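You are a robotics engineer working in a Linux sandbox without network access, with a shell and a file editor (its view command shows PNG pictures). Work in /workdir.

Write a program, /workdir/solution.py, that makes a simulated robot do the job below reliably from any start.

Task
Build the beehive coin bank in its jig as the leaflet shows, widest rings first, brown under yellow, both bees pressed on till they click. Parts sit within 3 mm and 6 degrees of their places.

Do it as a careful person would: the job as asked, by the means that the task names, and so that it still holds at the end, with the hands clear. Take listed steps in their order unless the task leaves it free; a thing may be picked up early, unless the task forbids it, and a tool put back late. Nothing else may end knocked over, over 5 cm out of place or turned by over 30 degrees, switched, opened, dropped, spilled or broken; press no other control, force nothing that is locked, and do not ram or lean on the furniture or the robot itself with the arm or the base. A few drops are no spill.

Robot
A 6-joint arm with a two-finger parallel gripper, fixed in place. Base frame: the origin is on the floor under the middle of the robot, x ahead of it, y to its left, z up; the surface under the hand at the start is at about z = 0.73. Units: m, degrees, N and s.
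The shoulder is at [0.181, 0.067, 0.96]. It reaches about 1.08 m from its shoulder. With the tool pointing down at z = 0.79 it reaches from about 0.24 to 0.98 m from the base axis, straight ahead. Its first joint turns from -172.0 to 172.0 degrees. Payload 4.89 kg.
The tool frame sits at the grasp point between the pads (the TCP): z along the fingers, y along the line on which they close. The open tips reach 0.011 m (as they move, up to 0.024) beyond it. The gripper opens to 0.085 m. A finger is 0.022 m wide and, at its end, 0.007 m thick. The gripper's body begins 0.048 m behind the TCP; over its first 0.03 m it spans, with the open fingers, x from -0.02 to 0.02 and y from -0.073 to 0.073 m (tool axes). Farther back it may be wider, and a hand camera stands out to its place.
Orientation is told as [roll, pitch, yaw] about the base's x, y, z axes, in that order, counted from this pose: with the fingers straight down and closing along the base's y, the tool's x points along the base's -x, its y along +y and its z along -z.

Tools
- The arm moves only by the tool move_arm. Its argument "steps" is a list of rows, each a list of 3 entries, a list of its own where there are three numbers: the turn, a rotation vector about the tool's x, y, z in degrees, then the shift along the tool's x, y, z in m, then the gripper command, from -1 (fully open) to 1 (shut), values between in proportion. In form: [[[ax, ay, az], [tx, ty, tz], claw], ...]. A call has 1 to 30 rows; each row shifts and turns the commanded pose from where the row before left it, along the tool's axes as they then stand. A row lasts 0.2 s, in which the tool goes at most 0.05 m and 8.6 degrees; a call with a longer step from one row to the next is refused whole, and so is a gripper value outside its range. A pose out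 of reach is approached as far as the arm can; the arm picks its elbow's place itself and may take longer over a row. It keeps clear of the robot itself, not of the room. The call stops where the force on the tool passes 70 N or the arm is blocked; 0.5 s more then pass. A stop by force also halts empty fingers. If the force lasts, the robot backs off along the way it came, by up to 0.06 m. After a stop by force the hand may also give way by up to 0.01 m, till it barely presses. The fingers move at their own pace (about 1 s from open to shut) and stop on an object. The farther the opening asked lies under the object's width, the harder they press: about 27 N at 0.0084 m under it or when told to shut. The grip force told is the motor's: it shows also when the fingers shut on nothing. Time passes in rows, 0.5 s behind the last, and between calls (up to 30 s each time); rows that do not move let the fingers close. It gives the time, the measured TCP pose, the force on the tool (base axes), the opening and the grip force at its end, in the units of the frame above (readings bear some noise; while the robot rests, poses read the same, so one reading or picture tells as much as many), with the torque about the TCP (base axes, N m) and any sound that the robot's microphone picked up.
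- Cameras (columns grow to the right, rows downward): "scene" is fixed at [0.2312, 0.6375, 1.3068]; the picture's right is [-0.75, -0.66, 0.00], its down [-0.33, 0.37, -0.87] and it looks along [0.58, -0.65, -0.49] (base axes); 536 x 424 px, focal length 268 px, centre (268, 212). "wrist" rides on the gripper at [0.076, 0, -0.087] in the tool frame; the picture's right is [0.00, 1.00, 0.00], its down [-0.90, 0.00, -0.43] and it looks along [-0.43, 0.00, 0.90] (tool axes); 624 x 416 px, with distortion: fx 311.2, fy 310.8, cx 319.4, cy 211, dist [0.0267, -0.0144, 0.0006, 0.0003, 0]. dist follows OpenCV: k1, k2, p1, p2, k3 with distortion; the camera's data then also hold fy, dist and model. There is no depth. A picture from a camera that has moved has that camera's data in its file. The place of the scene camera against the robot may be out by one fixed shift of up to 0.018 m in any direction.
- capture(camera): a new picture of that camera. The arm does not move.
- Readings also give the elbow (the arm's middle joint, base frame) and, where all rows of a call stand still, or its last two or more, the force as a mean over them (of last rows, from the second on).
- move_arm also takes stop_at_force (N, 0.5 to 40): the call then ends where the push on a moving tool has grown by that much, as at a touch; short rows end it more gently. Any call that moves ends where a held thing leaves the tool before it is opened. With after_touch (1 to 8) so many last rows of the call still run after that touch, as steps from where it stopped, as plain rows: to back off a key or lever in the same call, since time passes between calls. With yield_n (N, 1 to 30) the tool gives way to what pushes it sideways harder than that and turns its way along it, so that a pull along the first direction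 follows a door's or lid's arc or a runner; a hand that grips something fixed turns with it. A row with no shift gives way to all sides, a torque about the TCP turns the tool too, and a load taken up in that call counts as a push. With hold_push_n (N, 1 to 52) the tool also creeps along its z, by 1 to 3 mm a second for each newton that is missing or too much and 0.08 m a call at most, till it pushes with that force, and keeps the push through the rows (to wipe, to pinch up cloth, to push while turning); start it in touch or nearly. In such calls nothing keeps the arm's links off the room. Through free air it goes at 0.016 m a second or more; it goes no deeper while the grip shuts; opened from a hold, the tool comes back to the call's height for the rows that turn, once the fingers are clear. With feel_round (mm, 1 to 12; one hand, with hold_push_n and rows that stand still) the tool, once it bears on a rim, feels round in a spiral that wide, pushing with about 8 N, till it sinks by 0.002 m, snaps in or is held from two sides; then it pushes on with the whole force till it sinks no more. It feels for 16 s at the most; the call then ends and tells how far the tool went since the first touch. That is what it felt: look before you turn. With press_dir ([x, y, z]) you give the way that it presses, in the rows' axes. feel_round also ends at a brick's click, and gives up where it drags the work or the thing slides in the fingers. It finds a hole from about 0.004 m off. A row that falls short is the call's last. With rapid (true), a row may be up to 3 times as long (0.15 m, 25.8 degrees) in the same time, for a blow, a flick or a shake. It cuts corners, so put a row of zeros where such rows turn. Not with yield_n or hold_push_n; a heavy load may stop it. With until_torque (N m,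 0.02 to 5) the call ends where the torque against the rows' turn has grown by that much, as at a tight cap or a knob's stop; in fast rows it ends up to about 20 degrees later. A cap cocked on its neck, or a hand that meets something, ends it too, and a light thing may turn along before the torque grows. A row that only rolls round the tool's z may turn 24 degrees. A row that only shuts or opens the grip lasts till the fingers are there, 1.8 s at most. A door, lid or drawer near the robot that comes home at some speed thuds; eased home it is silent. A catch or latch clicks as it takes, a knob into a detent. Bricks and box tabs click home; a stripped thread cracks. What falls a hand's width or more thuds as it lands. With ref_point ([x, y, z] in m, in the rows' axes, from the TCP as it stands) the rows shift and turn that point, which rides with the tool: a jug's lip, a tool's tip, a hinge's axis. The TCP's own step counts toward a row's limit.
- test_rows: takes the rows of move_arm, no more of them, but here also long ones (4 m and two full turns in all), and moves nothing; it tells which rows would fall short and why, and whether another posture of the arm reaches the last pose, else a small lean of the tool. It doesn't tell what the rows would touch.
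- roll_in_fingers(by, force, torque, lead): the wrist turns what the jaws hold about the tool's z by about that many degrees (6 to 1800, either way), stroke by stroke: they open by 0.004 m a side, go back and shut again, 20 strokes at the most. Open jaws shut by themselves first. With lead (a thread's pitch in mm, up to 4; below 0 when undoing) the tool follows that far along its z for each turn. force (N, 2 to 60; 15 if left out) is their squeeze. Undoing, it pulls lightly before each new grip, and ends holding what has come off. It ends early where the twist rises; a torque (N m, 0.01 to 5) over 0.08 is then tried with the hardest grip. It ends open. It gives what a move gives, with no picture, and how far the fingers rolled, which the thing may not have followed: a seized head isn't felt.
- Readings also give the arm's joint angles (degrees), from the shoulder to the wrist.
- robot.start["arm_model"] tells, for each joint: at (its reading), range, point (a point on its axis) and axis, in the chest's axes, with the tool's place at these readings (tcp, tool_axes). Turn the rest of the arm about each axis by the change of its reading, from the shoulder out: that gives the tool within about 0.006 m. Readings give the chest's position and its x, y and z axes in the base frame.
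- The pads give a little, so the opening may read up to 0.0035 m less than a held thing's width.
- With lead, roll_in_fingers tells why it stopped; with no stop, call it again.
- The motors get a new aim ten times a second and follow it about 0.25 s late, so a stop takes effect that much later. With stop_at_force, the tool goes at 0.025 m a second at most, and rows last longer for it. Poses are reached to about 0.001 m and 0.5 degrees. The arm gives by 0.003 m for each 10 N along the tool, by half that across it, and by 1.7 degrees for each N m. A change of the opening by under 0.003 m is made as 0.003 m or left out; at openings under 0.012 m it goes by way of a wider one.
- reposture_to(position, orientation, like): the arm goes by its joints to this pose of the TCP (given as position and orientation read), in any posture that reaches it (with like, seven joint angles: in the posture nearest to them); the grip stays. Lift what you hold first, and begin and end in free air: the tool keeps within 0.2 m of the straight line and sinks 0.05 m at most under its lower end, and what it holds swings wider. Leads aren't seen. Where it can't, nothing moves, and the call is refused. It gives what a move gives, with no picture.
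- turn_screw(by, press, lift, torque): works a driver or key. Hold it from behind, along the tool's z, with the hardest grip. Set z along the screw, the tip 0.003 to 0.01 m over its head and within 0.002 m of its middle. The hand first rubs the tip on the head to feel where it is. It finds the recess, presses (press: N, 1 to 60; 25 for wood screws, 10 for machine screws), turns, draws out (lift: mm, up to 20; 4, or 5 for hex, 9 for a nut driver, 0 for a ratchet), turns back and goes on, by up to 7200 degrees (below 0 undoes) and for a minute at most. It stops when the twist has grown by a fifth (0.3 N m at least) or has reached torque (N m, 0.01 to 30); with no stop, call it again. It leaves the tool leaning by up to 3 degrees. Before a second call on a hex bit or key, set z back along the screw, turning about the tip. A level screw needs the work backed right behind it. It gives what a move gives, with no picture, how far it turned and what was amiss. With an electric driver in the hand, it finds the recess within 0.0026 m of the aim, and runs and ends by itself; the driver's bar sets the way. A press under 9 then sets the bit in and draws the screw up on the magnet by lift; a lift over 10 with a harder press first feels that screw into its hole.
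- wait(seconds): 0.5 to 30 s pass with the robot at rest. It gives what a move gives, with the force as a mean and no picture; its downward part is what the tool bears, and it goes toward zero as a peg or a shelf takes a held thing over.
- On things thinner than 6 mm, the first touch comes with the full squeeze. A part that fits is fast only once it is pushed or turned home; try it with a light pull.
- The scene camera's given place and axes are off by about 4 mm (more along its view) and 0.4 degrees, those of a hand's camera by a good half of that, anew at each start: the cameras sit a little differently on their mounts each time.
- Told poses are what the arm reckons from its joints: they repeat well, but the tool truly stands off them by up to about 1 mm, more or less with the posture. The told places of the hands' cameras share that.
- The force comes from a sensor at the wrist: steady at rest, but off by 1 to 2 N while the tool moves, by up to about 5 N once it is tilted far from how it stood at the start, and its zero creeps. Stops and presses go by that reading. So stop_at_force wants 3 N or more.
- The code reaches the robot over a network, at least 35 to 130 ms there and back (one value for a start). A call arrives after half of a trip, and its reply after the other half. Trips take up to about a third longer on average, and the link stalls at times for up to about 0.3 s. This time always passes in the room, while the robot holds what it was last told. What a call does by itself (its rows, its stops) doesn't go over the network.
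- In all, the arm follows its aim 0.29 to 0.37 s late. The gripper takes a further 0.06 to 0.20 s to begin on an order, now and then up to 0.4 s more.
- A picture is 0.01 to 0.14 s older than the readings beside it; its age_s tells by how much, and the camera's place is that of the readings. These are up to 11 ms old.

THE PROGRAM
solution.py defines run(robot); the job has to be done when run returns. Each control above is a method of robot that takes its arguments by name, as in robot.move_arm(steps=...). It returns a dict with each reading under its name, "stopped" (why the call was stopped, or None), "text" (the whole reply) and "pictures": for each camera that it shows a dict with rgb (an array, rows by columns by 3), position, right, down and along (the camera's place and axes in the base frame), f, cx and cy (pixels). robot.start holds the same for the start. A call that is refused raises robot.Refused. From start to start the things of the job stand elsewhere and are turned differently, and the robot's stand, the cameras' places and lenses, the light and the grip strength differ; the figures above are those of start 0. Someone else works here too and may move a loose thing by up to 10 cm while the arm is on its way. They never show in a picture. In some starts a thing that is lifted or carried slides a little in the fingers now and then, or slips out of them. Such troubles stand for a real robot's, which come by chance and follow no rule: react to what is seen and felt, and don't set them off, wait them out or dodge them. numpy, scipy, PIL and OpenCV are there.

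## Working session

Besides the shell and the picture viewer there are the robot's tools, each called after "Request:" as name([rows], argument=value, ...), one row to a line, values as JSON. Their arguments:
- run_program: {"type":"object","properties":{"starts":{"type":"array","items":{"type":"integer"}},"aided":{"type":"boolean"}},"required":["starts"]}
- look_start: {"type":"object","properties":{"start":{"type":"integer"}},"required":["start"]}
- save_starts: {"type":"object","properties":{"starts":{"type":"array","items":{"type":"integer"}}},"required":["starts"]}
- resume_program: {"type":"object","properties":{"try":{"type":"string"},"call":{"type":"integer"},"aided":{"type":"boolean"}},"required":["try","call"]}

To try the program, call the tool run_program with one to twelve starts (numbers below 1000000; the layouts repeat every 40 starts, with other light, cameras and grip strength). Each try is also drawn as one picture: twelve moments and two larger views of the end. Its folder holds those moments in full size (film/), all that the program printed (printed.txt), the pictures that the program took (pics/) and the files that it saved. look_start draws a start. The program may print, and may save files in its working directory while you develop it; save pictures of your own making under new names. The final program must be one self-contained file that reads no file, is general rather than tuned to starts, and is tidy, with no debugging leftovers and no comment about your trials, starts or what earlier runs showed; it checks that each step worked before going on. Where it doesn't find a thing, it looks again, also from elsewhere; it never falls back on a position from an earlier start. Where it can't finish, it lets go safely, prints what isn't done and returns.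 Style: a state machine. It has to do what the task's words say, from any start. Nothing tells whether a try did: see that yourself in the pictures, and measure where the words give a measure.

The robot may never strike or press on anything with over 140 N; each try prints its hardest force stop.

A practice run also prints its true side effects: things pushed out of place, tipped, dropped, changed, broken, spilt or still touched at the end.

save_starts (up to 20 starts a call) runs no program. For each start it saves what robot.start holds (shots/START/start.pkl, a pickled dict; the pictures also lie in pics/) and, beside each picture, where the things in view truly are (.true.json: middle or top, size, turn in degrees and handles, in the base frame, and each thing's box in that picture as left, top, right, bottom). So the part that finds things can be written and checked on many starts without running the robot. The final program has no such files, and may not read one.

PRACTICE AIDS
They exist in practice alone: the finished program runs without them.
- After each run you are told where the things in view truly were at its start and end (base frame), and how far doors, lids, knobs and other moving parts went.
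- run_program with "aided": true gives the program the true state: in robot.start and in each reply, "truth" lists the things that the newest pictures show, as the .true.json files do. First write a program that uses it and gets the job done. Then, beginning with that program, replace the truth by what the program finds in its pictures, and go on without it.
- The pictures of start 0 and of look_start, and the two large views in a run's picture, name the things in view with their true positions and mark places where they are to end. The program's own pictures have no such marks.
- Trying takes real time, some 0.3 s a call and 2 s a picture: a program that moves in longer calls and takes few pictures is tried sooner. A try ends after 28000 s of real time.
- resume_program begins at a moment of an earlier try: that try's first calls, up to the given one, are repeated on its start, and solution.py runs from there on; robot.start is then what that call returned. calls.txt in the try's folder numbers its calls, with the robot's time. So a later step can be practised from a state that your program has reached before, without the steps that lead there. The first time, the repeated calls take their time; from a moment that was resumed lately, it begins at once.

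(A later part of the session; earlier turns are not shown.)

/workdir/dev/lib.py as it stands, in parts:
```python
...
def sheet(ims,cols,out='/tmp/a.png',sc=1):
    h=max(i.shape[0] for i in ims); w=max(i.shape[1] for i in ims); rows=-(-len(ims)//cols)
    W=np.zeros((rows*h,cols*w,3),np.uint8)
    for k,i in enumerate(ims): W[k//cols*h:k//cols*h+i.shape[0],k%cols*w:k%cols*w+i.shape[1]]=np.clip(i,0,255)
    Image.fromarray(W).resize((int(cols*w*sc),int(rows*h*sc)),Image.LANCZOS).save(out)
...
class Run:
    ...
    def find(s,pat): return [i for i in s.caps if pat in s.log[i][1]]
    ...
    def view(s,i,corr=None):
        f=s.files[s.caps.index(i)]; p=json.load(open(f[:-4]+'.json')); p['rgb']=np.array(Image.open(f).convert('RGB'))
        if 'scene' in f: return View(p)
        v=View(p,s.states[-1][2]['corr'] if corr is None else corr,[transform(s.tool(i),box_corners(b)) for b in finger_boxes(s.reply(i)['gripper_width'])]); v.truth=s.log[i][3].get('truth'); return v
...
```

```bash
cd /workdir && cat src/50_arm.py src/60_parts.py
```

```text
# ---------------------------------------------------------------- the arm

class Reach:
    """How far the arm stretches for a pose of the tool, from the arm's own model."""

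    def __init__(self, start):
        model = start["arm_model"]
        points, axes = np.array(model["point"]), np.array(model["axis"])
        self.base = points[0] + start["chest position"]
        self.aside = (points[5] - points[0]) @ axes[1]
        self.length = sum(np.linalg.norm(np.cross(points[b] - points[a], axes[1])) for a, b in ((1, 3), (3, 4)))
        self.wrist = abs((points[6] - points[5]) @ axes[5])
        self.hand = float(np.linalg.norm(np.cross(model["tcp"] - points[5], axes[5])))

    def joints(self, tool):
        """The three joints of the wrist, from the hand to the forearm."""
        last = tool[:3, 3] - self.hand * tool[:3, 2]
        x, y, _ = last - self.base
        bearing = np.arctan2(y, x) - np.arcsin(min(self.aside / np.hypot(x, y), 1))
        normal = np.array([-np.sin(bearing), np.cos(bearing), 0])
        middle = last - self.wrist * unit(np.cross(tool[:3, 2], normal))
        return np.array([last, middle, middle - self.aside * normal])

    def allows(self, tool):
        return 0.25 < np.linalg.norm(self.joints(tool)[2] - self.base) < self.length - 0.004

    def limit(self, tool, way):
        """The first pose in reach from this one along a direction."""
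        for _ in range(60):
            if self.allows(tool):
                break
            tool = shifted(tool, 0.004 * unit(way))
        return tool


class Arm:
    """Moves the tool to poses, and keeps the last readings and the pose that is commanded."""

    def __init__(self, robot):
        self.robot, self.reply = robot, robot.start
        self.reach = Reach(robot.start)
        self.aim = self.pose
        self.claw = -1.0
        self.correction = np.eye(4)
        self.clicks = 0

    @property
    def pose(self):
        turn = Rotation.from_euler("xyz", self.reply["orientation"], degrees=True).as_rotvec(degrees=True)
        return pose(self.reply["position"], turn) @ TOOL_DOWN

    @property
    def width(self):
        return self.reply["gripper_width"]

    @property
    def lost_hold(self):
        return "left the tool" in (self.reply.get("stopped") or "")

    def send(self, rows, **options):
        """Runs the rows. Returns whether they ran to their end."""
        self.reply = self.robot.move_arm(steps=rows, **options)
        self.clicks += any(sound in str(self.reply.get("heard")) for sound in ("snap", "click"))
        if self.reply["stopped"] or "out of reach" in self.reply["text"]:
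            self.aim = self.pose
            return False
        return True

    def still(self, count):
        return [[[0, 0, 0], [0, 0, 0], self.claw]] * count

    def path(self, start, goal, step):
        """Poses along a straight line. The yaw never passes 180 degrees, where the wrist ends."""
        (yaw0, lean0), (yaw1, lean1) = yaw_and_lean(start), yaw_and_lean(goal)
        count = max(distance(start, goal) / step, (abs(yaw1 - yaw0) + np.linalg.norm(lean1 - lean0)) / 8, 1)
        return [pose(start[:3, 3] + t * (goal[:3, 3] - start[:3, 3]), (0, 0, yaw0 + t * (yaw1 - yaw0)))
                @ pose(turn=lean0 + t * (lean1 - lean0)) @ TOOL_DOWN
                for t in np.linspace(0, 1, int(np.ceil(count)) + 1)[1:]]

    def move(self, *goals, step=0.045, **options):
        """Goes through the goals and comes to rest. Returns whether it got there without a stop."""
        poses = [self.aim]
        for goal in goals:
            if distance(poses[-1], goal) > 1e-4 or angle_between(poses[-1], goal) > 0.05:
                poses += self.path(poses[-1], goal, step) + ([] if options else [goal])
        for first in range(0, len(poses) - 1, 30):
            leg = poses[first:first + 31]
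            rows = [[turn_between(a, b).tolist(), (inverse(a) @ b)[:3, 3].tolist(), self.claw]
                    for a, b in zip(leg, leg[1:])]
            if not self.send(rows, **options):
                if "row's line" in self.reply["text"] and len(goals) == 1:
                    way = unit((goals[0] - poses[0])[:3, 3])
                    self.aim = shifted(poses[0], way * ((self.pose - poses[0])[:3, 3] @ way))
                return False
        miss = inverse(poses[-1]) @ self.pose
        self.aim = poses[-1] @ pose(0.4 * miss[:3, 3], 0.4 * turn_between(np.eye(4), miss))
        return True

    def move_over(self, goal, z):
        """Goes up to the height z, across and down, drawn in where the arm is too short for that."""
        first, last = at_height(self.aim, max(z, self.aim[2, 3])), at_height(goal, max(z, goal[2, 3]))
        inward = [(self.reach.base - corner[:3, 3]) * [1, 1, 0] for corner in (first, last)]
        return self.move(self.reach.limit(first, -UP), self.reach.limit(first, inward[0]),
                         self.reach.limit(last, inward[1]), self.reach.limit(last, -UP), goal)

    def touch(self, goal, force):
        """Goes straight and slowly to the goal. Returns whether it met something on the way."""
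        return not self.move(goal, step=0.005, stop_at_force=force)

    def push_down(self, force, **options):
        self.send(self.still(8), hold_push_n=force, press_dir=(self.aim[:3, :3].T @ -UP).tolist(), **options)
        self.aim = self.pose

    def grip(self, opening):
        self.claw = float(np.clip(1 - opening / 0.0425, -1, 1))
        if not self.send(self.still(1)):
            self.send(self.still(1))

    def look(self):
        picture = self.robot.capture(camera="wrist")["pictures"]["wrist"]
        fingers = [transform(self.pose, box_corners(box)) for box in finger_boxes(self.width)]
        return View(picture, self.correction, fingers)

    def look_from_the_side(self):
        return View(self.robot.capture(camera="scene")["pictures"]["scene"])


# ---------------------------------------------------------------- the parts and their order

@dataclass(eq=False)
class Grasp:
    tool: np.ndarray            # the tool's pose in the part's frame
    width: float                # of the part between the pads
    failures: int = 0

    @property
    def opening(self):
        return min(self.width + 0.016, 0.085)


@dataclass(eq=False)
class Way:
    """Grasps with which a part is brought to its seat or, where a rest is given, laid down in that pose."""
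    grasps: list
    rest: np.ndarray = None


@dataclass(eq=False)
class Part:
    name: str
    kind: str
    shape: Shape
    seat: np.ndarray            # where it is to end, in the plinth's frame
    entry: float                # how far above its seat it meets its dowel or hole
    ways: list                  # the most direct one first
    pinch: float                # how far under its width the fingers are told to close
    push: float                 # the force at which it is no longer lowered
    symmetry: int = 180         # the least turn about its z that leaves it the same
    pose: np.ndarray = None     # where it was last seen
    ruled_out: list = field(default_factory=list)
    fitted: bool = False
    clicked: bool = False
    tries: int = 0

    @property
    def solid(self):
        return transform(self.pose, self.shape.solid)

    @property
    def hover(self):
        return self.entry + 0.012


def grasp_at(point, depth, width, roll, slant=0):
    """The pads meet the point at this depth behind their tips.

    The tool is rolled about the part's z, and slanted from it about the line on which the fingers close.
    """
    return Grasp(backed(pose(point, (0, 0, roll)) @ pose(turn=(0, slant, 0)) @ TOOL_DOWN, tip_reach(width) - depth), width)


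def plate(name, shape, level, offsets, width):
    z = PLINTH_HEIGHT + level * CARD
    grasps = [grasp_at((offset, 0, CARD / 2), 0.0045, width, roll) for offset in offsets for roll in (90, -90)]
    return Part(name, "plate", shape, pose(z * UP), DOWEL_TOP - z, [Way(grasps)], pinch=0.0027, push=6)


def bee(name, side):
    def grasps(z, depth, rolls, slants):
        return [grasp_at(z * UP, depth, 2 * BEE_RADIUS, roll, slant) for roll in rolls for slant in slants]

    shape, round_it = bee_shape(), range(0, 360, 30)
    ways = [Way(grasps(0.007, 0.004, (90, -90, 60, -60, 120, -120), (0,))),
            Way(grasps(0.014, 0.005, round_it, (45, -45)), shape.rests[0]),
            Way(grasps(0.010, 0.007, round_it, (90, -90)), shape.rests[1])]
    return Part(name, "bee", shape, pose((0, side * DOWEL_Y, DOWEL_TOP - BEE_SOCKET)), BEE_SOCKET, ways,
                pinch=0.009, push=25)


def flower(colour, side):
    """The head is soft, and a pinch of more than a millimetre may crush it."""
    def grasps(rolls, slants):
        return [grasp_at((FLOWER_LENGTH - CARD / 2) * UP, 0.010,
                         2 * (apothem(FLOWER_RADIUS) if roll % 60 else FLOWER_RADIUS), roll, slant)
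                for roll in rolls for slant in slants]

    shape, flats, corners = flower_shape(colour), range(30, 360, 60), range(0, 360, 60)
    ways = [Way(grasps(flats, (0,))), Way(grasps(corners, (45, -45))),
            Way(grasps(corners, (75, -75, 125, -125)), shape.rests[1])]
    seat = pose((FLOWER_HOLE[0], side * FLOWER_HOLE[1], PLINTH_HEIGHT - FLOWER_HOLE_DEPTH))
    return Part(f"{colour} flower", "flower", shape, seat, FLOWER_HOLE_DEPTH, ways, pinch=0.0009, push=3, symmetry=60)


def parts_in_order():
    parts = []
    for size, radius in zip(("widest", "wide", "narrow", "narrowest"), RING_RADII):
        window, wall = (apothem(radius) - RING_WALL, WINDOW_HALF_WIDTH), apothem(radius) - RING_WALL / 2
        for colour in ("brown", "yellow"):
            shape = plate_shape(colour, radius, window)
            parts.append(plate(f"{size} {colour} ring", shape, len(parts), (-wall, wall), RING_WALL))
    roof = plate("roof", plate_shape("orange", ROOF_RADIUS, SLOT_HALF), len(parts), (0,), 2 * apothem(ROOF_RADIUS))
    return parts + [roof, bee("right bee", -1), bee("left bee", 1), flower("pink", 1), flower("blue", -1)]


def offset_from(part, where, target):
    """How far a pose of the part is from a target: sideways, upward, in tilt and in heading."""
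    local = inverse(target) @ where
    x, y, z = transform(local, part.shape.middle) - part.shape.middle
    return float(np.hypot(x, y)), float(z), tilt(local), abs(wrap(heading(local), part.symmetry))


def is_near(part, where, target, length, angle):
    aside, up, lean, turn = offset_from(part, where, target)
    return max(aside, abs(up)) < length and max(lean, turn) < angle


def clearance(tool, opening, obstacles):
    """The least gap between the hand at this pose and the obstacle points; below zero they collide."""
    local = transform(inverse(tool), obstacles)
    local = local[np.linalg.norm(local - [0, 0, -0.1], axis=1) < 0.22]
    boxes = np.vstack([finger_boxes(opening), BODY_BOXES])
    gaps = np.maximum(boxes[:, :1] - local, local - boxes[:, 1:]).max(axis=2)
    return float(gaps.min(initial=0.05))


def hand_points(tool, opening):
    return transform(tool, np.vstack([box_corners(box) for box in (*finger_boxes(opening), *BODY_BOXES)]))
```

```bash
cd /workdir && cat src/70_bench.py
```

```text
# ---------------------------------------------------------------- what is known of the bench

def softened(errors, scale):
    """Errors whose squares grow only slowly beyond the scale, so that stray edges weigh little."""
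    return np.sign(errors) * scale * np.sqrt(np.log1p((errors / scale) ** 2))


def calibrate(shape, site, correction, views, height_known):
    """Fits the wrist camera's mount and the plinth's pose to the plinth's edges in several views.

    Returns both, and whether the result can be trusted.
    """
    scale = np.array([0.001, 0.001, 0.001, 1, 1, 1])
    free = np.array([1, 1, 0 if height_known else 1, 0, 0, 1])
    told = np.r_[correction[:3, 3], turn_between(np.eye(4), correction)] / scale
    for reach in (0.012, 0.006, 0.003, 0.0015):
        views = [View(view.picture, correction, view.fingers) for view in views]
        edges = [find_edges(shape, site, view, reach) for view in views]

        def residuals(values):
            mount, where = nudged(np.eye(4), values[:6] * scale), nudged(site, values[6:] * scale * free)
            for view in views:
                view.camera = view.told @ mount
            errors = np.concatenate([misfit(where, view, e) for view, e in zip(views, edges)])
            return np.r_[softened(errors, max(0.4, 250 * reach)), values[:6] * [0.2, 0.2, 0.2, 1, 1, 1], 0.01 * values[6:]]

        fit = least_squares(residuals, np.r_[told, np.zeros(6)])
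        told = fit.x[:6]
        correction, site = nudged(np.eye(4), told * scale), nudged(site, fit.x[6:] * scale * free)
    share = (abs(fit.fun[:-12]) < 0.55).sum() / max(sum(e[3] for e in edges), 1)
    return correction, site, share > 0.6 and np.linalg.norm(correction[:3, 3]) < 0.015


class Bench:
    """Where the plinth (the site) and the parts are, and what stands in the hand's way."""

    def __init__(self):
        self.plinth = plinth_shape()
        self.parts = parts_in_order()
        self.site = None
        self.stands = []

    def seat(self, part):
        return self.site @ part.seat

    def floor(self, point):
        on_board = (abs(transform(inverse(self.site), point)[:2]) < BOARD_HALF).all()
        return self.site[2, 3] - (0 if on_board else BOARD_HEIGHT)

    def dowels(self):
        return [transform(self.site, column((0, side * DOWEL_Y), DOWEL_RADIUS, PLINTH_HEIGHT, DOWEL_TOP))
                for side in (-1, 1)]

    def hive(self):
        """The dowels and the parts that are fitted, as separate bodies."""
        return self.dowels() + [part.solid for part in self.parts if part.fitted]

    def leaflet(self):
        z, y = np.mgrid[-BOARD_HEIGHT:LEAFLET_HEIGHT:0.008, -LEAFLET_HALF_WIDTH:LEAFLET_HALF_WIDTH:0.008].reshape(2, -1)
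        return transform(self.site, np.c_[LEAFLET_FOOT + z * np.tan(np.radians(LEAFLET_LEAN)), y, z])

    def obstacles(self, but=None):
        """Points on all that stands on the board."""
        jig = prism(rectangle(*np.add(PLINTH_HALF, JIG_WALL)), JIG_HEIGHT)
        stand = prism(rectangle(STAND_HALF, STAND_HALF), STAND_HEIGHT)
        return np.vstack([transform(self.site, np.vstack([self.plinth.solid, jig])), *self.dowels(),
                          *[transform(where, stand) for where in self.stands],
                          *[part.solid for part in self.parts if part is not but and part.pose is not None]])

    def spare_places(self):
        """Poses on the board beside the plinth, with their x pointing away from it."""
        return [self.site @ pose((x, side * y, 0), (0, 0, side * 90))
                for x in (-0.09, -0.01) for y in (0.17, 0.25) for side in (-1, 1)]

    def find_plinth(self, views):
        rest = pose((TABLE_Z + BOARD_HEIGHT) * UP)
        fits = [anneal(self.plinth, guess, views, (0.006, 0.006, 0, 0, 0, 6), blur=0.006)
                for guess in guesses(self.plinth, views, [rest], WORK_AREA_MIDDLE, WORK_AREA_HALF, 2)]
        where, score = max(fits, key=lambda fit: fit[1], default=(None, 0))
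        if score > 0.45:
            self.site = pose(where[:3, 3], (0, 0, wrap(heading(where), 180)))
        return score > 0.45

    def turn_to_holes(self, views):
        """Of the plinth's two ways round, takes the one that has the flowers' holes on dark spots."""
        holes = [(FLOWER_HOLE[0], side * FLOWER_HOLE[1], PLINTH_HEIGHT) for side in (-1, 1)]
        self.site = min((self.site, self.site @ spin(180)), key=lambda site: sum(
            sample(view.image, view.project(transform(site, holes))).sum() for view in views))

    def follow_plinth(self, view, hidden):
        """Notes how far the plinth has slid within its jig."""
        where, share, hits = polish(self.plinth, self.site, [view.without(self.hive() + [hidden])], FLAT, (0.002, 0.001))
        if share > 0.7 and hits > 20 and distance(where, self.site) < 0.003:
            self.site = where

    def recognise(self, part, guess, views):
        """Fits the part from a guess. Returns its pose and how sure that is, where 1 is sure enough."""
        shape = part.shape
        if part.kind != "plate":
            where, score = anneal(shape, guess, views, (0.002, 0.002, 0, 0, 0, 20), blur=0.002)
            if part.kind == "flower":
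                where = polish(shape, where, views, FLAT, (0.002, 0.001))[0]
            return where, score / 0.52
        rough, _ = anneal(shape, guess, views, (0.004, 0.004, 0.004, 4, 4, 6))
        where, share, hits = best_polish(shape, [rough @ spin(turn) for turn in (0, 60, -60)], views)
        floor = self.floor(where[:3, 3])
        if tilt(where) < 2.5 and abs(where[2, 3] - floor) < 0.003:
            where = polish(shape, at_height(levelled(where), floor), views, FLAT, (0.002, 0.001))[0]
        return where, min(share / 0.72, hits / 40) * (where[2, 3] > floor - 0.006)

    def locate(self, part, views, centre, reach, least=1.0):
        """Looks for a loose part round the centre. Notes its pose and returns whether it was found."""
        hidden, taken = self.dowels(), list(part.ruled_out)
        if part.kind == "bee":
            known = [other for other in self.parts if other is not part and other.pose is not None]
            hidden += [other.solid for other in known if other.fitted or other.shape.colour == "yellow"]
            taken += [other.pose for other in known if other.kind == "bee"]
        views = [view.without(hidden) for view in views]
        rests = [raised(part.shape.rests[0], self.site[2, 3])]
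        fits = []
        for guess in guesses(part.shape, views, rests, centre, reach, 5):
            where, sureness = self.recognise(part, guess, views)
            if sureness >= least and all(distance(where, other) > 0.01 for other in taken):
                fits.append((sureness, where))
                if sureness > 1.25:
                    break
        if fits:
            part.pose = max(fits, key=lambda fit: fit[0])[1]
        return bool(fits)

    def on_seat(self, part, view):
        """The part's pose if the picture shows it on or in its seat, else None."""
        shape, seat = part.shape, self.seat(part)
        if part.kind == "plate":
            where, share, hits = polish(shape, seat, [view.without(self.dowels())], reaches=(0.0015, 0.001))
            return seat if share > 0.6 and hits > 25 and is_near(part, where, seat, 0.004, 4) else None
        where, score = anneal(shape, seat, [view], (0.003, 0.003, 0, 0, 0, 10), blur=0.002)
        if part.kind == "bee":
            return seat if score > 0.5 and distance(where, seat) < 0.004 else None
        rise = polish(shape, where, [view], (1, 1, 1, 0, 0, 1), (0.002, 0.001))[0][2, 3] - seat[2, 3]
        where = polish(shape, where, [view], FLAT, (0.002, 0.001))[0]
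        return where if score > 0.6 and rise < 0.005 and distance(where, seat) < 0.011 else None
```

```bash
cd /workdir && cat src/80_build.py
```

```text
# ---------------------------------------------------------------- the state machine

class Build:
    """Each state is a method that does one step, checks it and returns the next state."""

    def __init__(self, robot):
        self.arm, self.bench = Arm(robot), Bench()
        self.views = []
        self.calibrations = 0
        self.part = None        # the part that is being fitted
        self.way = None         # the way that is chosen for it, and the grasp of that way
        self.grip = None
        self.held = None        # its pose in the tool's frame, while it is in the hand
        self.target = None      # the pose that it is being brought to
        self.setbacks = 0       # stops and misses since it was taken
        self.trouble = None     # why the job is given up

    def run(self):
        state = self.find_plinth
        while state:
            try:
                state = state()
            except self.arm.robot.Refused as refusal:
                state = None if self.trouble else self.give_up(f"a call was refused ({refusal})")
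        missing = [part.name for part in self.bench.parts if not part.fitted]
        print(f"Not done, as {self.trouble}: {', '.join(missing)}." if missing else "The beehive is built.")

    # ------------------------------------------------------------ planning

    def over_site(self, x, y, z, yaw):
        return tool_pose(self.bench.site[:3, 3] + (x, y, z), yaw)

    def room(self, tool, opening, obstacles):
        """The gap that hand and wrist keep at this pose, as far as it matters; far below zero if out of reach."""
        reach = self.arm.reach
        if abs(yaw_and_lean(tool)[0]) > YAW_LIMIT or lean_of(tool) > LEAN_LIMIT or not reach.allows(tool):
            return -1.0
        wrist = min(np.linalg.norm(obstacles - joint, axis=1).min() for joint in reach.joints(tool)) - 0.07
        return min(clearance(tool, opening, obstacles), wrist, 0.006)

    def grasp_pose(self, grasp):
        """The tool's pose for this grasp, with the fingers clear of the floor."""
        tool = self.part.pose @ grasp.tool
        lowest = hand_points(tool, grasp.width)[:, 2].min()
        return raised(tool, max(self.bench.floor(tool[:3, 3]) + 0.0015 - lowest, 0))

    def choose_grasp(self):
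        """Picks the most direct way that leaves the hand room. Returns the tool's pose, or None."""
        part, bench = self.part, self.bench
        obstacles, options = np.vstack([bench.obstacles(but=part), bench.leaflet()]), []
        for rank, way in enumerate(part.ways):
            for index, grasp in enumerate(way.grasps):
                tool = self.grasp_pose(grasp)
                room = min(self.room(backed(tool, back), grasp.opening, obstacles) for back in (0, 0.03, LOOK_BACK))
                if room > -0.003 and distance(tool, part.pose @ grasp.tool) < 0.009:
                    cost = (0.005 * rank + 0.002 * grasp.failures + 1e-4 * index + 2e-5 * lean_of(tool)
                            + 1e-5 * abs(yaw_and_lean(tool)[0] - 90) + 0.01 * (tool - part.pose)[0, 3])
                    options.append((room - cost, tool, way, grasp))
        _, tool, self.way, self.grip = max(options, key=lambda option: option[0], default=(0, None, None, None))
        return tool

    def choose_target(self):
        """Of the poses that the chosen way may bring the part to, picks the one that leaves most room."""
        part, bench = self.part, self.bench
        obstacles, yaw_now = bench.obstacles(but=part), yaw_and_lean(self.arm.aim)[0]

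        def merit(target):
            tool = target @ inverse(self.held)
            return (self.room(tool, self.grip.width, obstacles) - 2e-5 * lean_of(tool)
                    - 1e-5 * abs(yaw_and_lean(tool)[0] - yaw_now))

        if self.way.rest is None:
            place, step = bench.seat(part), part.symmetry
        else:
            def space(place):
                return min(np.linalg.norm(obstacles - place[:3, 3], axis=1).min(), 0.1) - 0.01 * distance(place, part.pose)

            place, step = max(bench.spare_places(), key=space) @ self.way.rest, 30
        self.target = max((place @ spin(turn) for turn in range(0, 360, step)), key=merit)

    def above_target(self, rise):
        """The tool's pose at which the held part is this far above its target."""
        return raised(self.target, rise) @ inverse(self.held)

    def rise(self):
        return (self.arm.pose @ self.held)[2, 3] - self.target[2, 3]

    # ------------------------------------------------------------ moves and looks

    def travel(self, goal):
        """Goes to the goal: straight if the empty hand has room on the way, else over all that is near."""
        arm, obstacles = self.arm, self.bench.obstacles(but=self.part if self.held is not None else None)
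        path = [arm.aim] + arm.path(arm.aim, goal, 0.015)
        if self.held is None and min(clearance(tool, arm.width, obstacles) for tool in path) > 0.015:
            return arm.move(goal)
        load = np.zeros((0, 3)) if self.held is None else transform(self.held, self.part.shape.solid)
        hang = max(tool[2, 3] - np.vstack([hand_points(tool, arm.width), transform(tool, load)])[:, 2].min()
                   for tool in path)
        gaps = np.min([np.linalg.norm(obstacles[:, :2] - tool[:2, 3], axis=1) for tool in path], axis=0)
        top = obstacles[gaps < 0.13, 2].max(initial=self.bench.site[2, 3] + FLOWER_LENGTH)
        return arm.move_over(goal, top + hang + 0.018)

    def lift_clear(self):
        """Lifts the part gently until it is above all that stands close by. Returns whether nothing held it."""
        solid = transform(self.arm.pose @ self.held, self.part.shape.solid)
        obstacles = self.bench.obstacles(but=self.part)
        close = cKDTree(solid[:, :2]).query(obstacles[:, :2])[0] < 0.005
        rise = obstacles[close, 2].max(initial=0) - solid[:, 2].min() + 0.004
        return rise < 0 or not self.arm.touch(raised(self.arm.aim, rise), 10)

    def measure(self):
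        """Looks how the part lies in the hand. Returns the view if the part is there, else None."""
        arm, shape = self.arm, self.part.shape
        view, expected = arm.look(), arm.pose @ self.held
        if self.part.kind == "plate":
            rough, _ = anneal(shape, expected, [view], (0.002, 0.001, 0.004, 1, 4, 1), arm.pose[:3, :3], 0.002)
            where, share, hits = best_polish(shape, [expected, raised(expected, -0.005), rough], [view])
            seen = share > 0.7 and hits > 30
        else:
            where, score = anneal(shape, expected, [view], (0, 0, 0.004, 0, 0, 0), blur=0.002)
            seen = score > 0.45
        if seen:
            self.held = inverse(arm.pose) @ where
        return view if seen else None

    def let_go(self):
        """Opens the fingers a little and draws them up off the part."""
        arm = self.arm
        arm.grip(min(self.grip.width + 0.010, 0.085))
        self.part.pose, self.held = arm.pose @ self.held, None
        arm.move(raised(arm.aim, 0.008), step=0.004, stop_at_force=8)
        arm.move(raised(arm.aim, 0.035))

    # ------------------------------------------------------------ states: getting to know the bench

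    def find_plinth(self):
        arm, bench = self.arm, self.bench
        if self.calibrations == 0 and bench.find_plinth([arm.look_from_the_side()]):
            return self.calibrate
        for y in (0, 0.25, -0.25):
            arm.move_over(tool_pose((WORK_AREA_MIDDLE[0] - 0.1, y, TABLE_Z + 0.33), 0), TABLE_Z + 0.3)
            if bench.find_plinth([arm.look()]):
                return self.calibrate
        return self.give_up("the plinth is nowhere to be seen")

    def calibrate(self):
        """Looks at the plinth from several sides."""
        arm, bench = self.arm, self.bench
        self.calibrations += 1
        if self.calibrations > 3:
            return self.give_up("the plinth could not be measured")
        arm.move(self.over_site(-0.05, 0, 0.29, 0))
        self.views = [arm.look()]
        if not bench.find_plinth(self.views):
            return self.find_plinth
        bench.site = polish(bench.plinth, bench.site, self.views, FLAT, (0.012, 0.005, 0.002))[0]
        for x, z, yaw in ((-0.03, 0.29, 90), (-0.03, 0.29, -90), (-0.075, 0.12, -90), (-0.075, 0.12, 90)):
            if z < DOWEL_TOP and arm.claw < 1:
                arm.grip(0)
            arm.move(self.over_site(x, 0, z, yaw))
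            self.views.append(arm.look())
        arm.correction, bench.site, trusted = calibrate(bench.plinth, bench.site, np.eye(4), self.views, False)
        return self.feel_height if trusted else self.find_plinth

    def feel_height(self):
        """Touches the plinth, whose height the pictures cannot tell from the camera's."""
        arm, bench = self.arm, self.bench
        spot = bench.site @ tool_pose((0.010 - PLINTH_HALF[0], 0, PLINTH_HEIGHT + tip_reach(0)), 90)
        back = arm.aim
        arm.move(at_height(spot, back[2, 3]))
        touched = arm.touch(raised(spot, 0.015), 6) or arm.touch(raised(spot, -0.02), 4)
        error = arm.pose[2, 3] - spot[2, 3]
        arm.move(raised(spot, 0.14))
        if not touched or abs(error) > 0.016:
            return self.find_plinth
        arm.correction, bench.site, _ = calibrate(bench.plinth, raised(bench.site, error), arm.correction, self.views, True)
        self.views = [View(view.picture, arm.correction, view.fingers) for view in self.views[:3]]
        bench.turn_to_holes(self.views)
        return self.survey

    def survey(self):
        bench = self.bench
        for part in bench.parts:
            if bench.locate(part, self.views, bench.site[:3, 3], BOARD_HALF, 0.6) and part.kind == "flower":
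                bench.stands.append(part.pose)
        return self.next_part

    # ------------------------------------------------------------ states: one part after the other

    def next_part(self):
        self.part = next((part for part in self.bench.parts if not part.fitted), None)
        return self.find if self.part else self.inspect

    def find(self):
        """Looks at the part from just behind its grasp, until it lies where the hand expects it."""
        arm, part = self.arm, self.part
        part.tries += 1
        if part.tries > MOST_TRIES:
            return self.give_up(f"the {part.name} could not be fitted")
        tool = None if part.pose is None else self.choose_grasp()
        if tool is None:
            return self.search
        arm.grip(self.grip.opening)
        self.travel(backed(tool, LOOK_BACK))
        expected = part.pose
        if not self.bench.locate(part, [arm.look()], expected[:3, 3], (0.12, 0.12)):
            return self.search
        return self.grasp if is_near(part, part.pose, expected, 0.008, 20) else self.find

    def search(self):
        """Looks over the whole bench from several places."""
        arm, bench, part = self.arm, self.bench, self.part
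        arm.grip(0.085)
        for x, y, yaw in ((-0.05, 0, 0), (-0.03, 0.1, 90), (-0.03, -0.1, -90)):
            self.travel(self.over_site(x, y, 0.27, yaw))
            if bench.locate(part, [arm.look()], bench.site[:3, 3], np.add(BOARD_HALF, 0.12), 0.6):
                return self.find
        return self.give_up(f"the {part.name} is nowhere to be seen")

    def grasp(self):
        """Brings the fingers round the part, looks whether it is still there, and closes them."""
        arm, part = self.arm, self.part
        tool = self.choose_grasp()
        if tool is None or angle_between(arm.aim, tool) > 30 or distance(arm.aim, tool) > LOOK_BACK + 0.02:
            return self.find
        arm.move(backed(tool, LOOK_BACK - 0.015))
        arm.touch(tool, 5)
        where, sureness = self.bench.recognise(part, part.pose, [arm.look().without(self.bench.dowels())])
        if distance(arm.pose, tool) < 0.004 and sureness > 0.8 and is_near(part, where, part.pose, 0.003, 20):
            arm.grip(self.grip.width - part.pinch)
            if part.kind == "flower" or arm.reply["finger_force"] > 5 and abs(arm.width - self.grip.width) < 0.004:
                off = (inverse(arm.pose) @ tool)[:3, 3]
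                self.held, self.setbacks = shifted(inverse(tool) @ part.pose, off * [1, 0, 1]), 0
                self.choose_target()
                return self.straighten if is_near(part, part.pose, self.bench.seat(part), 0.011, 180) else self.carry
            arm.grip(self.grip.opening)
        self.grip.failures += 1
        arm.move(backed(tool, LOOK_BACK))
        return self.find

    def carry(self):
        """Brings the part over its target."""
        if not self.lift_clear() or not self.travel(self.above_target(self.part.hover)):
            return self.recover
        return self.align if self.way.rest is None else self.lay_down

    def align(self):
        """Measures how the part lies in the hand and, where it matters, where the plinth stands now."""
        part, bench = self.part, self.bench
        view = self.measure()
        if not view:
            return self.recover
        if part.kind == "flower" or self.setbacks:
            on_plinth = inverse(bench.site) @ self.target
            bench.follow_plinth(view, transform(self.arm.pose @ self.held, part.shape.solid))
            self.target = bench.site @ on_plinth
        return self.insert

    def insert(self):
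        """Lowers the part on to its seat. A flower that misses its hole slides in the fingers unfelt."""
        arm, part, clicks = self.arm, self.part, self.arm.clicks
        arm.move(self.above_target(part.hover - 0.003))
        if part.kind == "flower":
            arm.touch(self.above_target(part.entry - 0.006), part.push)
            if not self.measure() or self.rise() > part.entry - 0.003:
                return self.recover
        if not arm.lost_hold:
            arm.touch(self.above_target(-0.002 - 0.0004 * part.push), part.push)
        if self.setbacks > 1 and self.rise() > part.entry - 0.005 and not arm.lost_hold:
            arm.push_down(part.push, feel_round=5)
        part.clicked = arm.clicks > clicks
        if arm.lost_hold or self.rise() > part.entry - 0.005 and not part.clicked:
            return self.recover
        self.let_go()
        return self.verify

    def straighten(self):
        """Sets a part upright that is already on or in its seat."""
        self.arm.touch(self.above_target(0), self.part.push)
        self.let_go()
        return self.verify

    def verify(self):
        """Looks whether the part is on its seat."""
        arm, bench, part = self.arm, self.bench, self.part
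        above = at_height(arm.aim, max(arm.aim[2, 3], bench.site[2, 3] + DOWEL_TOP + 0.035))
        arm.move(above, tool_pose(above[:3, 3], yaw_and_lean(above)[0]))
        where = bench.on_seat(part, arm.look())
        if where is None:
            return self.search
        part.pose = where
        if part.kind == "bee" and not part.clicked:
            return self.press
        part.fitted = is_near(part, where, bench.seat(part), 0.0025, 5)
        return self.next_part

    def press(self):
        """Presses a bee that sits on its dowel with the shut fingers until it clicks."""
        arm, part, clicks = self.arm, self.part, self.arm.clicks
        head = self.bench.seat(part) @ tool_pose((0, 0, BEE_HEIGHT + tip_reach(0)), 90)
        arm.grip(0)
        self.travel(raised(head, 0.018))
        arm.touch(raised(head, -0.02), 35)
        if arm.clicks == clicks:
            arm.push_down(50)
        part.clicked = arm.clicks > clicks or arm.pose[2, 3] < head[2, 3] + 0.001
        arm.move(raised(head, 0.018))
        part.tries += 1
        arm.grip(0.04)
        return self.verify if part.tries <= MOST_TRIES else self.give_up(f"the {part.name} does not click")

    def recover(self):
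        """After a stop or a miss: tries again if the part is still in the hand, else looks where it fell."""
        arm, part = self.arm, self.part
        self.setbacks += 1
        if part.kind == "flower":
            holding = self.measure()
        else:
            arm.send(arm.still(2))
            holding = arm.reply["finger_force"] > 5
        if not holding:
            self.let_go()
            return self.verify if is_near(part, part.pose, self.target, part.hover + 0.01, 180) else self.search
        if self.setbacks > MOST_SETBACKS:
            self.grip.failures += 1
            return self.put_back
        if offset_from(part, arm.pose @ self.held, self.target)[0] > 0.01 or self.way.rest is not None:
            return self.carry
        return self.align if not arm.touch(self.above_target(part.hover), 10) else self.recover

    def put_back(self):
        """Brings the part back to where it was taken."""
        self.target = self.part.pose
        self.lift_clear()
        self.travel(self.above_target(self.part.hover if self.part.kind == "flower" else 0.02))
        return self.lay_down

    def lay_down(self):
        self.arm.move(self.above_target(0.02))
        self.arm.touch(self.above_target(-0.002), 4)
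        self.let_go()
        return self.finish if self.trouble else self.find

    # ------------------------------------------------------------ states: the end

    def inspect(self):
        """Looks once more at the flowers, which sit loosely."""
        self.travel(self.over_site(-0.04, 0, DOWEL_TOP + 0.07, 90))
        view = self.arm.look()
        for part in self.bench.parts:
            where = self.bench.on_seat(part, view) if part.kind == "flower" else part.pose
            if where is None or not is_near(part, where, self.bench.seat(part), 0.0035, 6):
                self.part, part.fitted = part, False
                return self.find
        return self.finish

    def give_up(self, reason):
        self.trouble = reason
        return self.finish if self.held is None else self.put_back

    def finish(self):
        """Takes the hand clear of the work."""
        arm = self.arm
        if self.bench.site is not None:
            arm.move_over(self.over_site(-0.22, 0, 0.26, yaw_and_lean(arm.aim)[0]), self.bench.site[2, 3] + 0.22)


def run(robot):
    Build(robot).run()
```

```bash
cd /workdir && cat dev/lib.py dev/hook.py dev/resume.py dev/drop.py dev/x2.py dev/state.py dev/make.py | cut -c1-220; ls runs
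```

```text
import glob,pickle,json,sys,time
import numpy as np
np.set_printoptions(precision=2,suppress=True,linewidth=170)
from PIL import Image
for f in sorted(glob.glob('/workdir/src/*.py')): exec(compile(open(f).read(),f,'exec'))
_st=pickle.load(open('/workdir/shots/0/start.pkl','rb'))
def _tool(r): return placed(np.block([[Rotation.from_euler('xyz',r['orientation'],degrees=True).as_matrix(),np.zeros((3,1))],[np.zeros((1,3)),np.ones((1,1))]])@TOOL_DOWN,r['position'])
NOM=inverse(_tool(_st))@camera_pose(_st['pictures']['wrist'])
M14=pose([-0.00064,-0.00284,0.00158],[0.09,-0.03,0.08])
def fing(p,w): return [transform(camera_pose(p)@inverse(NOM),box_corners(b)) for b in finger_boxes(w)]
def loadv(f,corr=np.eye(4)):
    d=pickle.load(open(f,'rb')); p=d['pic']
    v=View(p,corr,fing(p,d['width'])); v.truth=d.get('truth'); return v
def loadpic(png,corr=np.eye(4),width=0.028):
    p=json.load(open(png[:-4]+'.json')); p['rgb']=np.array(Image.open(png).convert('RGB'))
    if 'wrist' in png: return View(p,corr,fing(p,width))
    return View(p)
def sheet(ims,cols,out='/tmp/a.png',sc=1):
    h=max(i.shape[0] for i in ims); w=max(i.shape[1] for i in ims); rows=-(-len(ims)//cols)
    W=np.zeros((rows*h,cols*w,3),np.uint8)
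    for k,i in enumerate(ims): W[k//cols*h:k//cols*h+i.shape[0],k%cols*w:k%cols*w+i.shape[1]]=np.clip(i,0,255)
    Image.fromarray(W).resize((int(cols*w*sc),int(rows*h*sc)),Image.LANCZOS).save(out)
PAL={'green':(0,200,0),'yellow':(255,255,0),'amber':(120,120,0),'brown':(170,90,60),'orange':(255,120,0),'pink':(255,120,220),'blue':(40,80,255),'black':(70,0,110),'pale':(150,150,150)}
def classes(v):
    out=np.zeros_like(v.image)
    for n in ['pale','black','amber','green','brown','yellow','orange','pink','blue']:
        m=v.colour(n)[...,None]; out=out*(1-m)+m*np.array(PAL[n])
    return out
def outline_mask(v,im):
    im=im.copy(); e=cv2.morphologyEx(v.clear,cv2.MORPH_GRADIENT,np.ones((2,2)))>0; im[e]=(255,0,0); return im
SH={}
for i,n in enumerate(['widest','wide','narrow','narrowest']):
    for c in ('brown','yellow'): SH[f'{n} {c} ring']=plate_shape(c,RING_RADII[i],(apothem(RING_RADII[i])-RING_WALL,WINDOW_HALF_WIDTH))
SH['slotted hive roof']=plate_shape('orange',ROOF_RADIUS,SLOT_HALF); SH['hive plinth']=plinth_shape(); SH['bee cap']=bee_shape()
for c in ('pink','blue'): SH[c+' card flower']=flower_shape(c)
def tpose(t):
    sh=SH[t['name']]; c=np.array(t['centre'])
    if t['name']=='hive plinth': c=np.r_[c[:2],0.75]
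    else: c=c-sh.middle
    return pose(c,(0,0,t['yaw']+90))
def perr(a,b): return np.r_[(a[:3,3]-b[:3,3])*1000,wrap(heading(a)-heading(b),180),tilt(a)]
def draw(v,items,gain=1.2):
    im=np.clip(v.image*gain,0,255).astype(np.uint8); im=cv2.resize(im,None,fx=2,fy=2,interpolation=cv2.INTER_CUBIC)
    for sh,P in items:
        if sh.rim is not None:
            for q in v.project(transform(P,sh.rim[0])): cv2.circle(im,tuple(np.round(q*2+0.5).astype(int).tolist()),1,(255,0,255),-1)
        if sh.balls:
            e=transform(inverse(P),v.eye)[None]
            for col,pts,nr,w in sh.marks:
                ex=exposure(sh,e,pts,nr)[0]
                for q in v.project(transform(P,pts))[ex>0.4]: cv2.circle(im,tuple(np.round(q*2+0.5).astype(int).tolist()),1,{'amber':(255,0,0),'black':(0,255,255),'pale':(0,0,255)}.get(col,(0,255,0)) if w>0 else (255,255
    return im
class Run:
    def __init__(s,d):
        s.d=d; s.log=pickle.load(open(d+'/log.pkl','rb')); s.states=[(n,i,pickle.loads(b)) for n,i,b in pickle.load(open(d+'/states.pkl','rb'))]
        s.caps=[i for i,e in enumerate(s.log) if e[0]=='capture']
        s.files=sorted(glob.glob(d+'/pics/*.png')); s.files=[f for f in s.files if not f.split('/')[-1].startswith('000_')]
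        assert len(s.files)==len(s.caps),(len(s.files),len(s.caps))
    def state(s,i): return [x for x in s.states if x[1]<=i][-1][2]
    def find(s,pat): return [i for i in s.caps if pat in s.log[i][1]]
    def reply(s,i): return [e[3] for e in s.log[:i+1] if 'position' in e[3]][-1]
    def tool(s,i): return _tool(s.reply(i))
    def view(s,i,corr=None):
        f=s.files[s.caps.index(i)]; p=json.load(open(f[:-4]+'.json')); p['rgb']=np.array(Image.open(f).convert('RGB'))
        if 'scene' in f: return View(p)
        v=View(p,s.states[-1][2]['corr'] if corr is None else corr,[transform(s.tool(i),box_corners(b)) for b in finger_boxes(s.reply(i)['gripper_width'])]); v.truth=s.log[i][3].get('truth'); return v
    def bench(s,i):
        st=s.state(i); b=Bench(); b.site=st['site'] if i>s.states[2][1] else s.states[2][2]['site']; b.stands=st['stands']
        for p,(w,f) in zip(b.parts,st['parts']): p.pose,p.fitted=w,f
        return b


# ---- dev hook
import pickle, time as _time, traceback
np.set_printoptions(precision=1, suppress=True, linewidth=170)
class Spy:
    def __init__(s, robot):
        s._r=robot; s.start=robot.start; s.Refused=robot.Refused; s.log=[]; s.tag=''; s.truth={}; s.build=None; s.before=None
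    def __getattr__(s, name):
        f=getattr(s._r,name)
        def call(**kw):
            r=(s.before and s.before(s,name,kw)) or f(**kw)
            s.log.append((name,s.tag,kw,{k:v for k,v in r.items() if k!='pictures'}))
            if r.get('truth'): s.truth=r['truth']
            return r
        return call
TN={'roof':'slotted hive roof','right bee':'bee cap','left bee':'bee cap','pink flower':'pink card flower','blue flower':'blue card flower'}
def vs_truth(spy,part,where):
    L=[t for t in spy.truth or [] if t['name']==TN.get(part.name,part.name)]
    if not L or where is None: return ''
    c=transform(where,part.shape.middle); t=min(L,key=lambda t:np.linalg.norm(c-t['centre']))
    return f"err {(c-t['centre'])*1000} yaw {wrap(heading(where)-t['yaw']-90,part.symmetry):.1f} tilt {tilt(where):.1f}/{t['tilt']}"
INJECT=None; STATE=None; AFTER=None
def run(robot):
    if 'position' not in robot.start: robot.start={**robot.wait(seconds=0.5),'arm_model':robot.start['arm_model']}
    spy=Spy(robot); b=Build(spy); spy.build=b; spy.before=INJECT
    out=open('trace.txt','w'); state=b.find_plinth; seq=[]; states=[]
    if STATE:
        st=pickle.loads(STATE[1]); b.bench.site,b.arm.correction,b.bench.stands,b.arm.claw=st['site'],st['corr'],st['stands'],STATE[2]
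        for p,(w,f) in zip(b.bench.parts,st['parts']):
            p.pose,p.fitted,p.clicked=w,f,f
            if p.name==st['part']: b.part=p
        state=getattr(b,STATE[0])
    try:
        while state:
            name=state.__name__; spy.tag=name+':'+(b.part.name if b.part else ''); t0=_time.process_time(); n0=len(spy.log)
            states.append((name,len(spy.log),pickle.dumps(dict(site=b.bench.site,corr=b.arm.correction,stands=b.bench.stands,held=b.held,part=b.part and b.part.name,parts=[(p.pose,p.fitted) for p in b.bench.parts]))))
            state=state(); r=b.arm.reply; info=''
            if name in('calibrate','feel_height'): info=f"site {b.bench.site[:3,3]*1000} {heading(b.bench.site):.2f} mount {b.arm.correction[:3,3]*1000} {turn_between(np.eye(4),b.arm.correction)*10}"
            elif name=='survey': info=' '.join('-' if p.pose is None else '+' for p in b.bench.parts)
            elif name in('find','search') and b.part: info=vs_truth(spy,b.part,b.part.pose)
            elif b.held is not None: info=f"held {b.held[:3,3]*1000} "+(vs_truth(spy,b.part,b.arm.pose@b.held) if name=='align' else '')
            print(f"{len(spy.log):4d} {r['clock']:6.1f} cpu{_time.process_time()-t0:4.1f} {spy.tag:32s} w{r['gripper_width']*1000:.1f} f{r['finger_force']} {info}",[x[3].get('heard') for x in spy.log[n0:] if x[3].get('he
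            seq.append(name)
            if AFTER: state=AFTER(spy,b,name,state)
            if name=='next_part':
                if seq[1:]!=['grasp','carry','align','insert','verify','next_part'] and 'survey' not in seq: print(spy.tag[10:],' '.join(x[:3] for x in seq))
                seq=[]
        print('last:',' '.join(x[:3] for x in seq),b.trouble,[p.name for p in b.bench.parts if not p.fitted][:1])
    except Exception: print(traceback.format_exc()[-900:])
    pickle.dump(spy.log,open('log.pkl','wb')); pickle.dump(states,open('states.pkl','wb'))
import pickle,sys
d,(sn,pn)=sys.argv[1],sys.argv[2].split(':'); k=int(sys.argv[3]) if len(sys.argv)>3 else 0
S=[(n,i,b) for n,i,b in pickle.load(open(d+'/states.pkl','rb')) if n==sn and (pickle.loads(b)['part'] or '').startswith(pn)]
n,i,b=S[k]; L=pickle.load(open(d+'/log.pkl','rb'))
claw=[e[2]['steps'][-1][2] for e in L[:i] if e[0]=='move_arm'][-1]
open('/workdir/dev/state.py','w').write(f"\nSTATE=({n!r},{b!r},{claw})\n"); print('call',i)

# ---- injected drops
RNG=None; DROPS={}; SEED=0; WHEN=('carry',)
def INJECT(spy,name,kw):
    global RNG
    b=spy.build; st,_,pn=spy.tag.partition(':')
    if RNG is None: RNG=np.random.default_rng(SEED+int(b.arm.reply['joint angles'][0]*10)%1000)
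    if name!='move_arm' or b.held is None or st not in WHEN or DROPS.get(pn,0)<=0 or b.way.rest is not None: return None
    rows=kw['steps']
    if st=='carry' and 'stop_at_force' in kw: return None
    DROPS[pn]-=1
    k=int(RNG.integers(0,len(rows))); claw=rows[0][2]; op=float(max(1-(b.grip.width+0.009)/0.0425,-1))
    r=spy._r.move_arm(steps=rows[:k]+[[a,t,op] for a,t,_ in rows[k:k+2]]+[[[0,0,0],[0,0,0],op]]*2)
    r=dict(spy._r.move_arm(steps=[[[0,0,0],[0,0,0],claw]])); r['stopped']='row 1: the held thing left the tool'
    b.part.tries=0; spy.dropped=True
    return r

DROPS={'right bee':1,'left bee':1,'pink flower':1,'blue flower':1}
def AFTER(spy,b,name,state):
    if name!='recover' or not getattr(spy,'dropped',0): return state
    spy.dropped=False; arm=b.arm; p=b.part; arm.grip(0.085); last=p.pose[:3,3]; spy.tag='far:'+p.name
    for x,y,yaw in ((-0.05,0,0),(-0.03,0.1,90),(-0.03,-0.1,-90)):
        b.travel(b.over_site(x,y,0.27,yaw)); arm.look()
    L=[t for t in spy.truth if t['name']==TN.get(p.name,p.name)]
    seen=getattr(spy,'seen',[])+[q.pose[:3,3] for q in b.bench.parts if q.kind==p.kind and q is not p and q.pose is not None]
    L=[t for t in L if all(np.linalg.norm(np.array(t['centre'])[:2]-c[:2])>0.006 for c in seen)]
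    print(p.name,last*1000,[(t['centre'],t['yaw'],t['tilt']) for t in L])
    p.pose=None; p.fitted=False
    if L:
        c=np.array(L[0]['centre']); spy.seen=getattr(spy,'seen',[])+[c]; spy.tag='near:'+p.name; arm.grip(0.044)
        for yaw in (90,0):
            g=tool_pose(c+[0,0,0.09],yaw)
            for k in range(12):
                if b.room(g,0.044,np.vstack([b.bench.obstacles(),b.bench.leaflet()]))<0.005 and arm.reach.allows(raised(g,0.01)): g=raised(g,0.01)
            b.travel(g); arm.look()
    k=b.bench.parts.index(p)
    if k==12: return None
    b.part=b.bench.parts[k+1]; return b.find

STATE=('find',b'\x80\x04\x95<\n\x00\x00\x00\x00\x00\x00}\x94(\x8c\x04site\x94\x8c\x16numpy._core.multiarray\x94\x8c\x0c_reconstruct\x94\x93\x94\x8c\x05numpy\x94\x8c\x07ndarray\x94\x93\x94K\x00\x85\x94C\x01b\x94\x87\x94R\
import glob,sys
s=''.join(open(f).read() for f in sorted(glob.glob('/workdir/src/*.py')))
for h in sys.argv[1:]: s+=open('/workdir/dev/'+h+'.py').read()
compile(s,'s','exec'); open('/workdir/solution.py','w').write(s); print(len(s.split('\n')),'lines')
002_start1
004_start14
005_start14
006_start14
007_start14
008_start0
008_start11
008_start13
008_start2
008_start4
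008_start7
009_start14
009_start4
010_start0
010_start1
010_start3
010_start4
010_start5
010_start6
010_start8
010_start9
011_start3
012_start3
013_start10
013_start12
013_start15
013_start16
013_start17
013_start18
013_start19
013_start20
013_start21
013_start22
013_start23
013_start24
014_start22
015_start22
016_start22
017_start12
017_start21
017_start22
017_start23
```

Request:
resume_program(try="017_start22", call=160, aided=true)

```text
start 22: the program ran to its end; ended at 315 s after 20 calls; force stops 0; side effects: none; picture: runs/018_start22/film.png
truly, at the start (base frame, m): widest brown ring middle [0.785, -0.233, 0.756], turned -90.0 degrees; widest yellow ring middle [0.785, 0.333, 0.756], turned -90.0 degrees; wide brown ring middle [0.848, 0.222, 0.756], turned -90.0 degrees; wide yellow ring middle [0.848, -0.122, 0.756], turned -90.0 degrees; narrow brown ring middle [0.7, -0.122, 0.756], turned -90.0 degrees; narrow yellow ring middle [0.7, 0.222, 0.756], turned -90.0 degrees; narrowest brown ring middle [0.64, 0.333, 0.756], turned -90.0 degrees; narrowest yellow ring middle [0.64, -0.233, 0.756], turned -90.0 degrees; slotted hive roof middle [0.622, 0.05, 0.756], turned -90.0 degrees; pink card flower middle [0.855, 0.005, 0.776], turned -90.0 degrees; blue card flower middle [0.855, 0.095, 0.776], turned -90.0 degrees; bee cap middle [0.622, 0.132, 0.763], turned -90.0 degrees; bee cap middle [0.622, -0.032, 0.763], turned -90.0 degrees
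truly, at the end (base frame, m): widest brown ring middle [0.74, 0.05, 0.774], turned -90.0 degrees; widest yellow ring middle [0.739, 0.05, 0.786], turned -90.0 degrees; wide brown ring middle [0.739, 0.051, 0.798], turned -90.0 degrees; wide yellow ring middle [0.74, 0.051, 0.81], turned -90.0 degrees; narrow brown ring middle [0.74, 0.05, 0.822], turned -90.0 degrees; narrow yellow ring middle [0.74, 0.05, 0.834], turned -90.0 degrees; narrowest brown ring middle [0.739, 0.05, 0.846], turned -90.0 degrees; narrowest yellow ring middle [0.739, 0.05, 0.858], turned -90.0 degrees; slotted hive roof middle [0.739, 0.051, 0.87], turned -90.0 degrees; pink card flower middle [0.855, 0.005, 0.776], turned -90.0 degrees; blue card flower middle [0.855, 0.095, 0.776], turned -90.0 degrees; bee cap middle [0.622, 0.132, 0.763], turned -90.0 degrees; bee cap middle [0.624, -0.032, 0.763], turned -96.0 degrees; hive plinth middle [0.74, 0.051, 0.82], turned -90.0 degrees; beehive board middle [0.74, 0.05, 0.747], turned -90.0 degrees; beehive leaflet middle [1.023, 0.07, 0.863], turned -90.0 degrees
Traceback (most recent call last):
  File "solution.py", line 1339, in run
    if AFTER: state=AFTER(spy,b,name,state)
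                    ~~~~~^^^^^^^^^^^^^^^^^^
  File "solution.py", line 1372, in AFTER
    seen=getattr(spy,'seen',[])+[q.pose[:3,3] for q in b.bench.parts if q.kind==p.kind and q is not p and q.pose is not None]
         ~~~~~~~~~~~~~~~~~~~~~~^~~~~~~~~~~~~~~~~~~~~~~~~~~~~~~~~~~~~~~~~~~~~~~~~~~~~~~~~~~~~~~~~~~~~~~~~~~~~~~~~~~~~~~~~~~~~~
TypeError: unsupported operand type(s) for +: 'function' and 'list'
```

```bash
cd /workdir && sed -i "s/getattr(spy,'dropped',0)/spy.__dict__.get('dropped')/; s/getattr(spy,'seen',\[\])/spy.__dict__.get('seen',[])/g" dev/x2.py && sed -i "s/k=int(RNG.integers(0,len(rows)))/k=int(RNG.integers(1,len(rows)))/" dev/drop.py && python3 dev/make.py hook state drop x2
```

```text
1386 lines
```

Request:
resume_program(try="017_start22", call=160, aided=true)

```text
start 22: the program ran to its end; ended at 469 s after 103 calls; force stops 0; side effects: none; picture: runs/019_start22/film.png
truly, at the start (base frame, m): widest brown ring middle [0.785, -0.233, 0.756], turned -90.0 degrees; widest yellow ring middle [0.785, 0.333, 0.756], turned -90.0 degrees; wide brown ring middle [0.848, 0.222, 0.756], turned -90.0 degrees; wide yellow ring middle [0.848, -0.122, 0.756], turned -90.0 degrees; narrow brown ring middle [0.7, -0.122, 0.756], turned -90.0 degrees; narrow yellow ring middle [0.7, 0.222, 0.756], turned -90.0 degrees; narrowest brown ring middle [0.64, 0.333, 0.756], turned -90.0 degrees; narrowest yellow ring middle [0.64, -0.233, 0.756], turned -90.0 degrees; slotted hive roof middle [0.622, 0.05, 0.756], turned -90.0 degrees; pink card flower middle [0.855, 0.005, 0.776], turned -90.0 degrees; blue card flower middle [0.855, 0.095, 0.776], turned -90.0 degrees; bee cap middle [0.622, 0.132, 0.763], turned -90.0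 degrees; bee cap middle [0.622, -0.032, 0.763], turned -90.0 degrees
truly, at the end (base frame, m): widest brown ring middle [0.74, 0.05, 0.774], turned -90.0 degrees; widest yellow ring middle [0.739, 0.05, 0.786], turned -90.0 degrees; wide brown ring middle [0.739, 0.051, 0.798], turned -90.0 degrees; wide yellow ring middle [0.74, 0.051, 0.81], turned -90.0 degrees; narrow brown ring middle [0.74, 0.05, 0.822], turned -90.0 degrees; narrow yellow ring middle [0.74, 0.05, 0.834], turned -90.0 degrees; narrowest brown ring middle [0.739, 0.05, 0.846], turned -90.0 degrees; narrowest yellow ring middle [0.739, 0.05, 0.858], turned -90.0 degrees; slotted hive roof middle [0.739, 0.051, 0.87], turned -90.0 degrees; pink card flower middle [0.648, 0.083, 0.76], turned 30.0 degrees; blue card flower middle [0.686, -0.127, 0.76], turned -54.0 degrees; bee cap middle [0.622, 0.132, 0.763], turned -90.0 degrees; bee cap middle [0.621, -0.031, 0.763], turned -89.0 degrees; hive plinth middle [0.74, 0.051, 0.82], turned -90.0 degrees; beehive board middle [0.74, 0.05, 0.747], turned -90.0 degrees; beehive leaflet middle [1.023, 0.07, 0.863], turned -90.0 degrees
right bee [622.  -31.8 906.5] [([0.621, -0.031, 0.763], -89.0, 0)]
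left bee [622.7 133.6 906.7] [([0.622, 0.132, 0.763], -90.0, 0)]
pink flower [704.2 118.9 906.9] [([0.648, 0.083, 0.76], 30.0, 75)]
blue flower [705.5 -17.3 906.1] [([0.686, -0.127, 0.76], -54.0, 74)]
last: fin gra car rec fin gra car rec fin gra car rec fin gra car rec None ['right bee']
```

```bash
cd /workdir && cat > /tmp/v.py <<'E'
exec(open('/workdir/dev/lib.py').read())
R=Run('runs/019_start22')
ids=R.find('far:pink')[:1]+R.find('near:pink')+R.find('far:blue')[2:]+R.find('near:blue')
sheet([R.view(i).image for i in ids],2)
E
python3 /tmp/v.py
```

```text
Traceback (most recent call last):
  File "/tmp/v.py", line 2, in <module>
    R=Run('runs/019_start22')
  File "<string>", line 58, in __init__
AssertionError: (31, 30)
```

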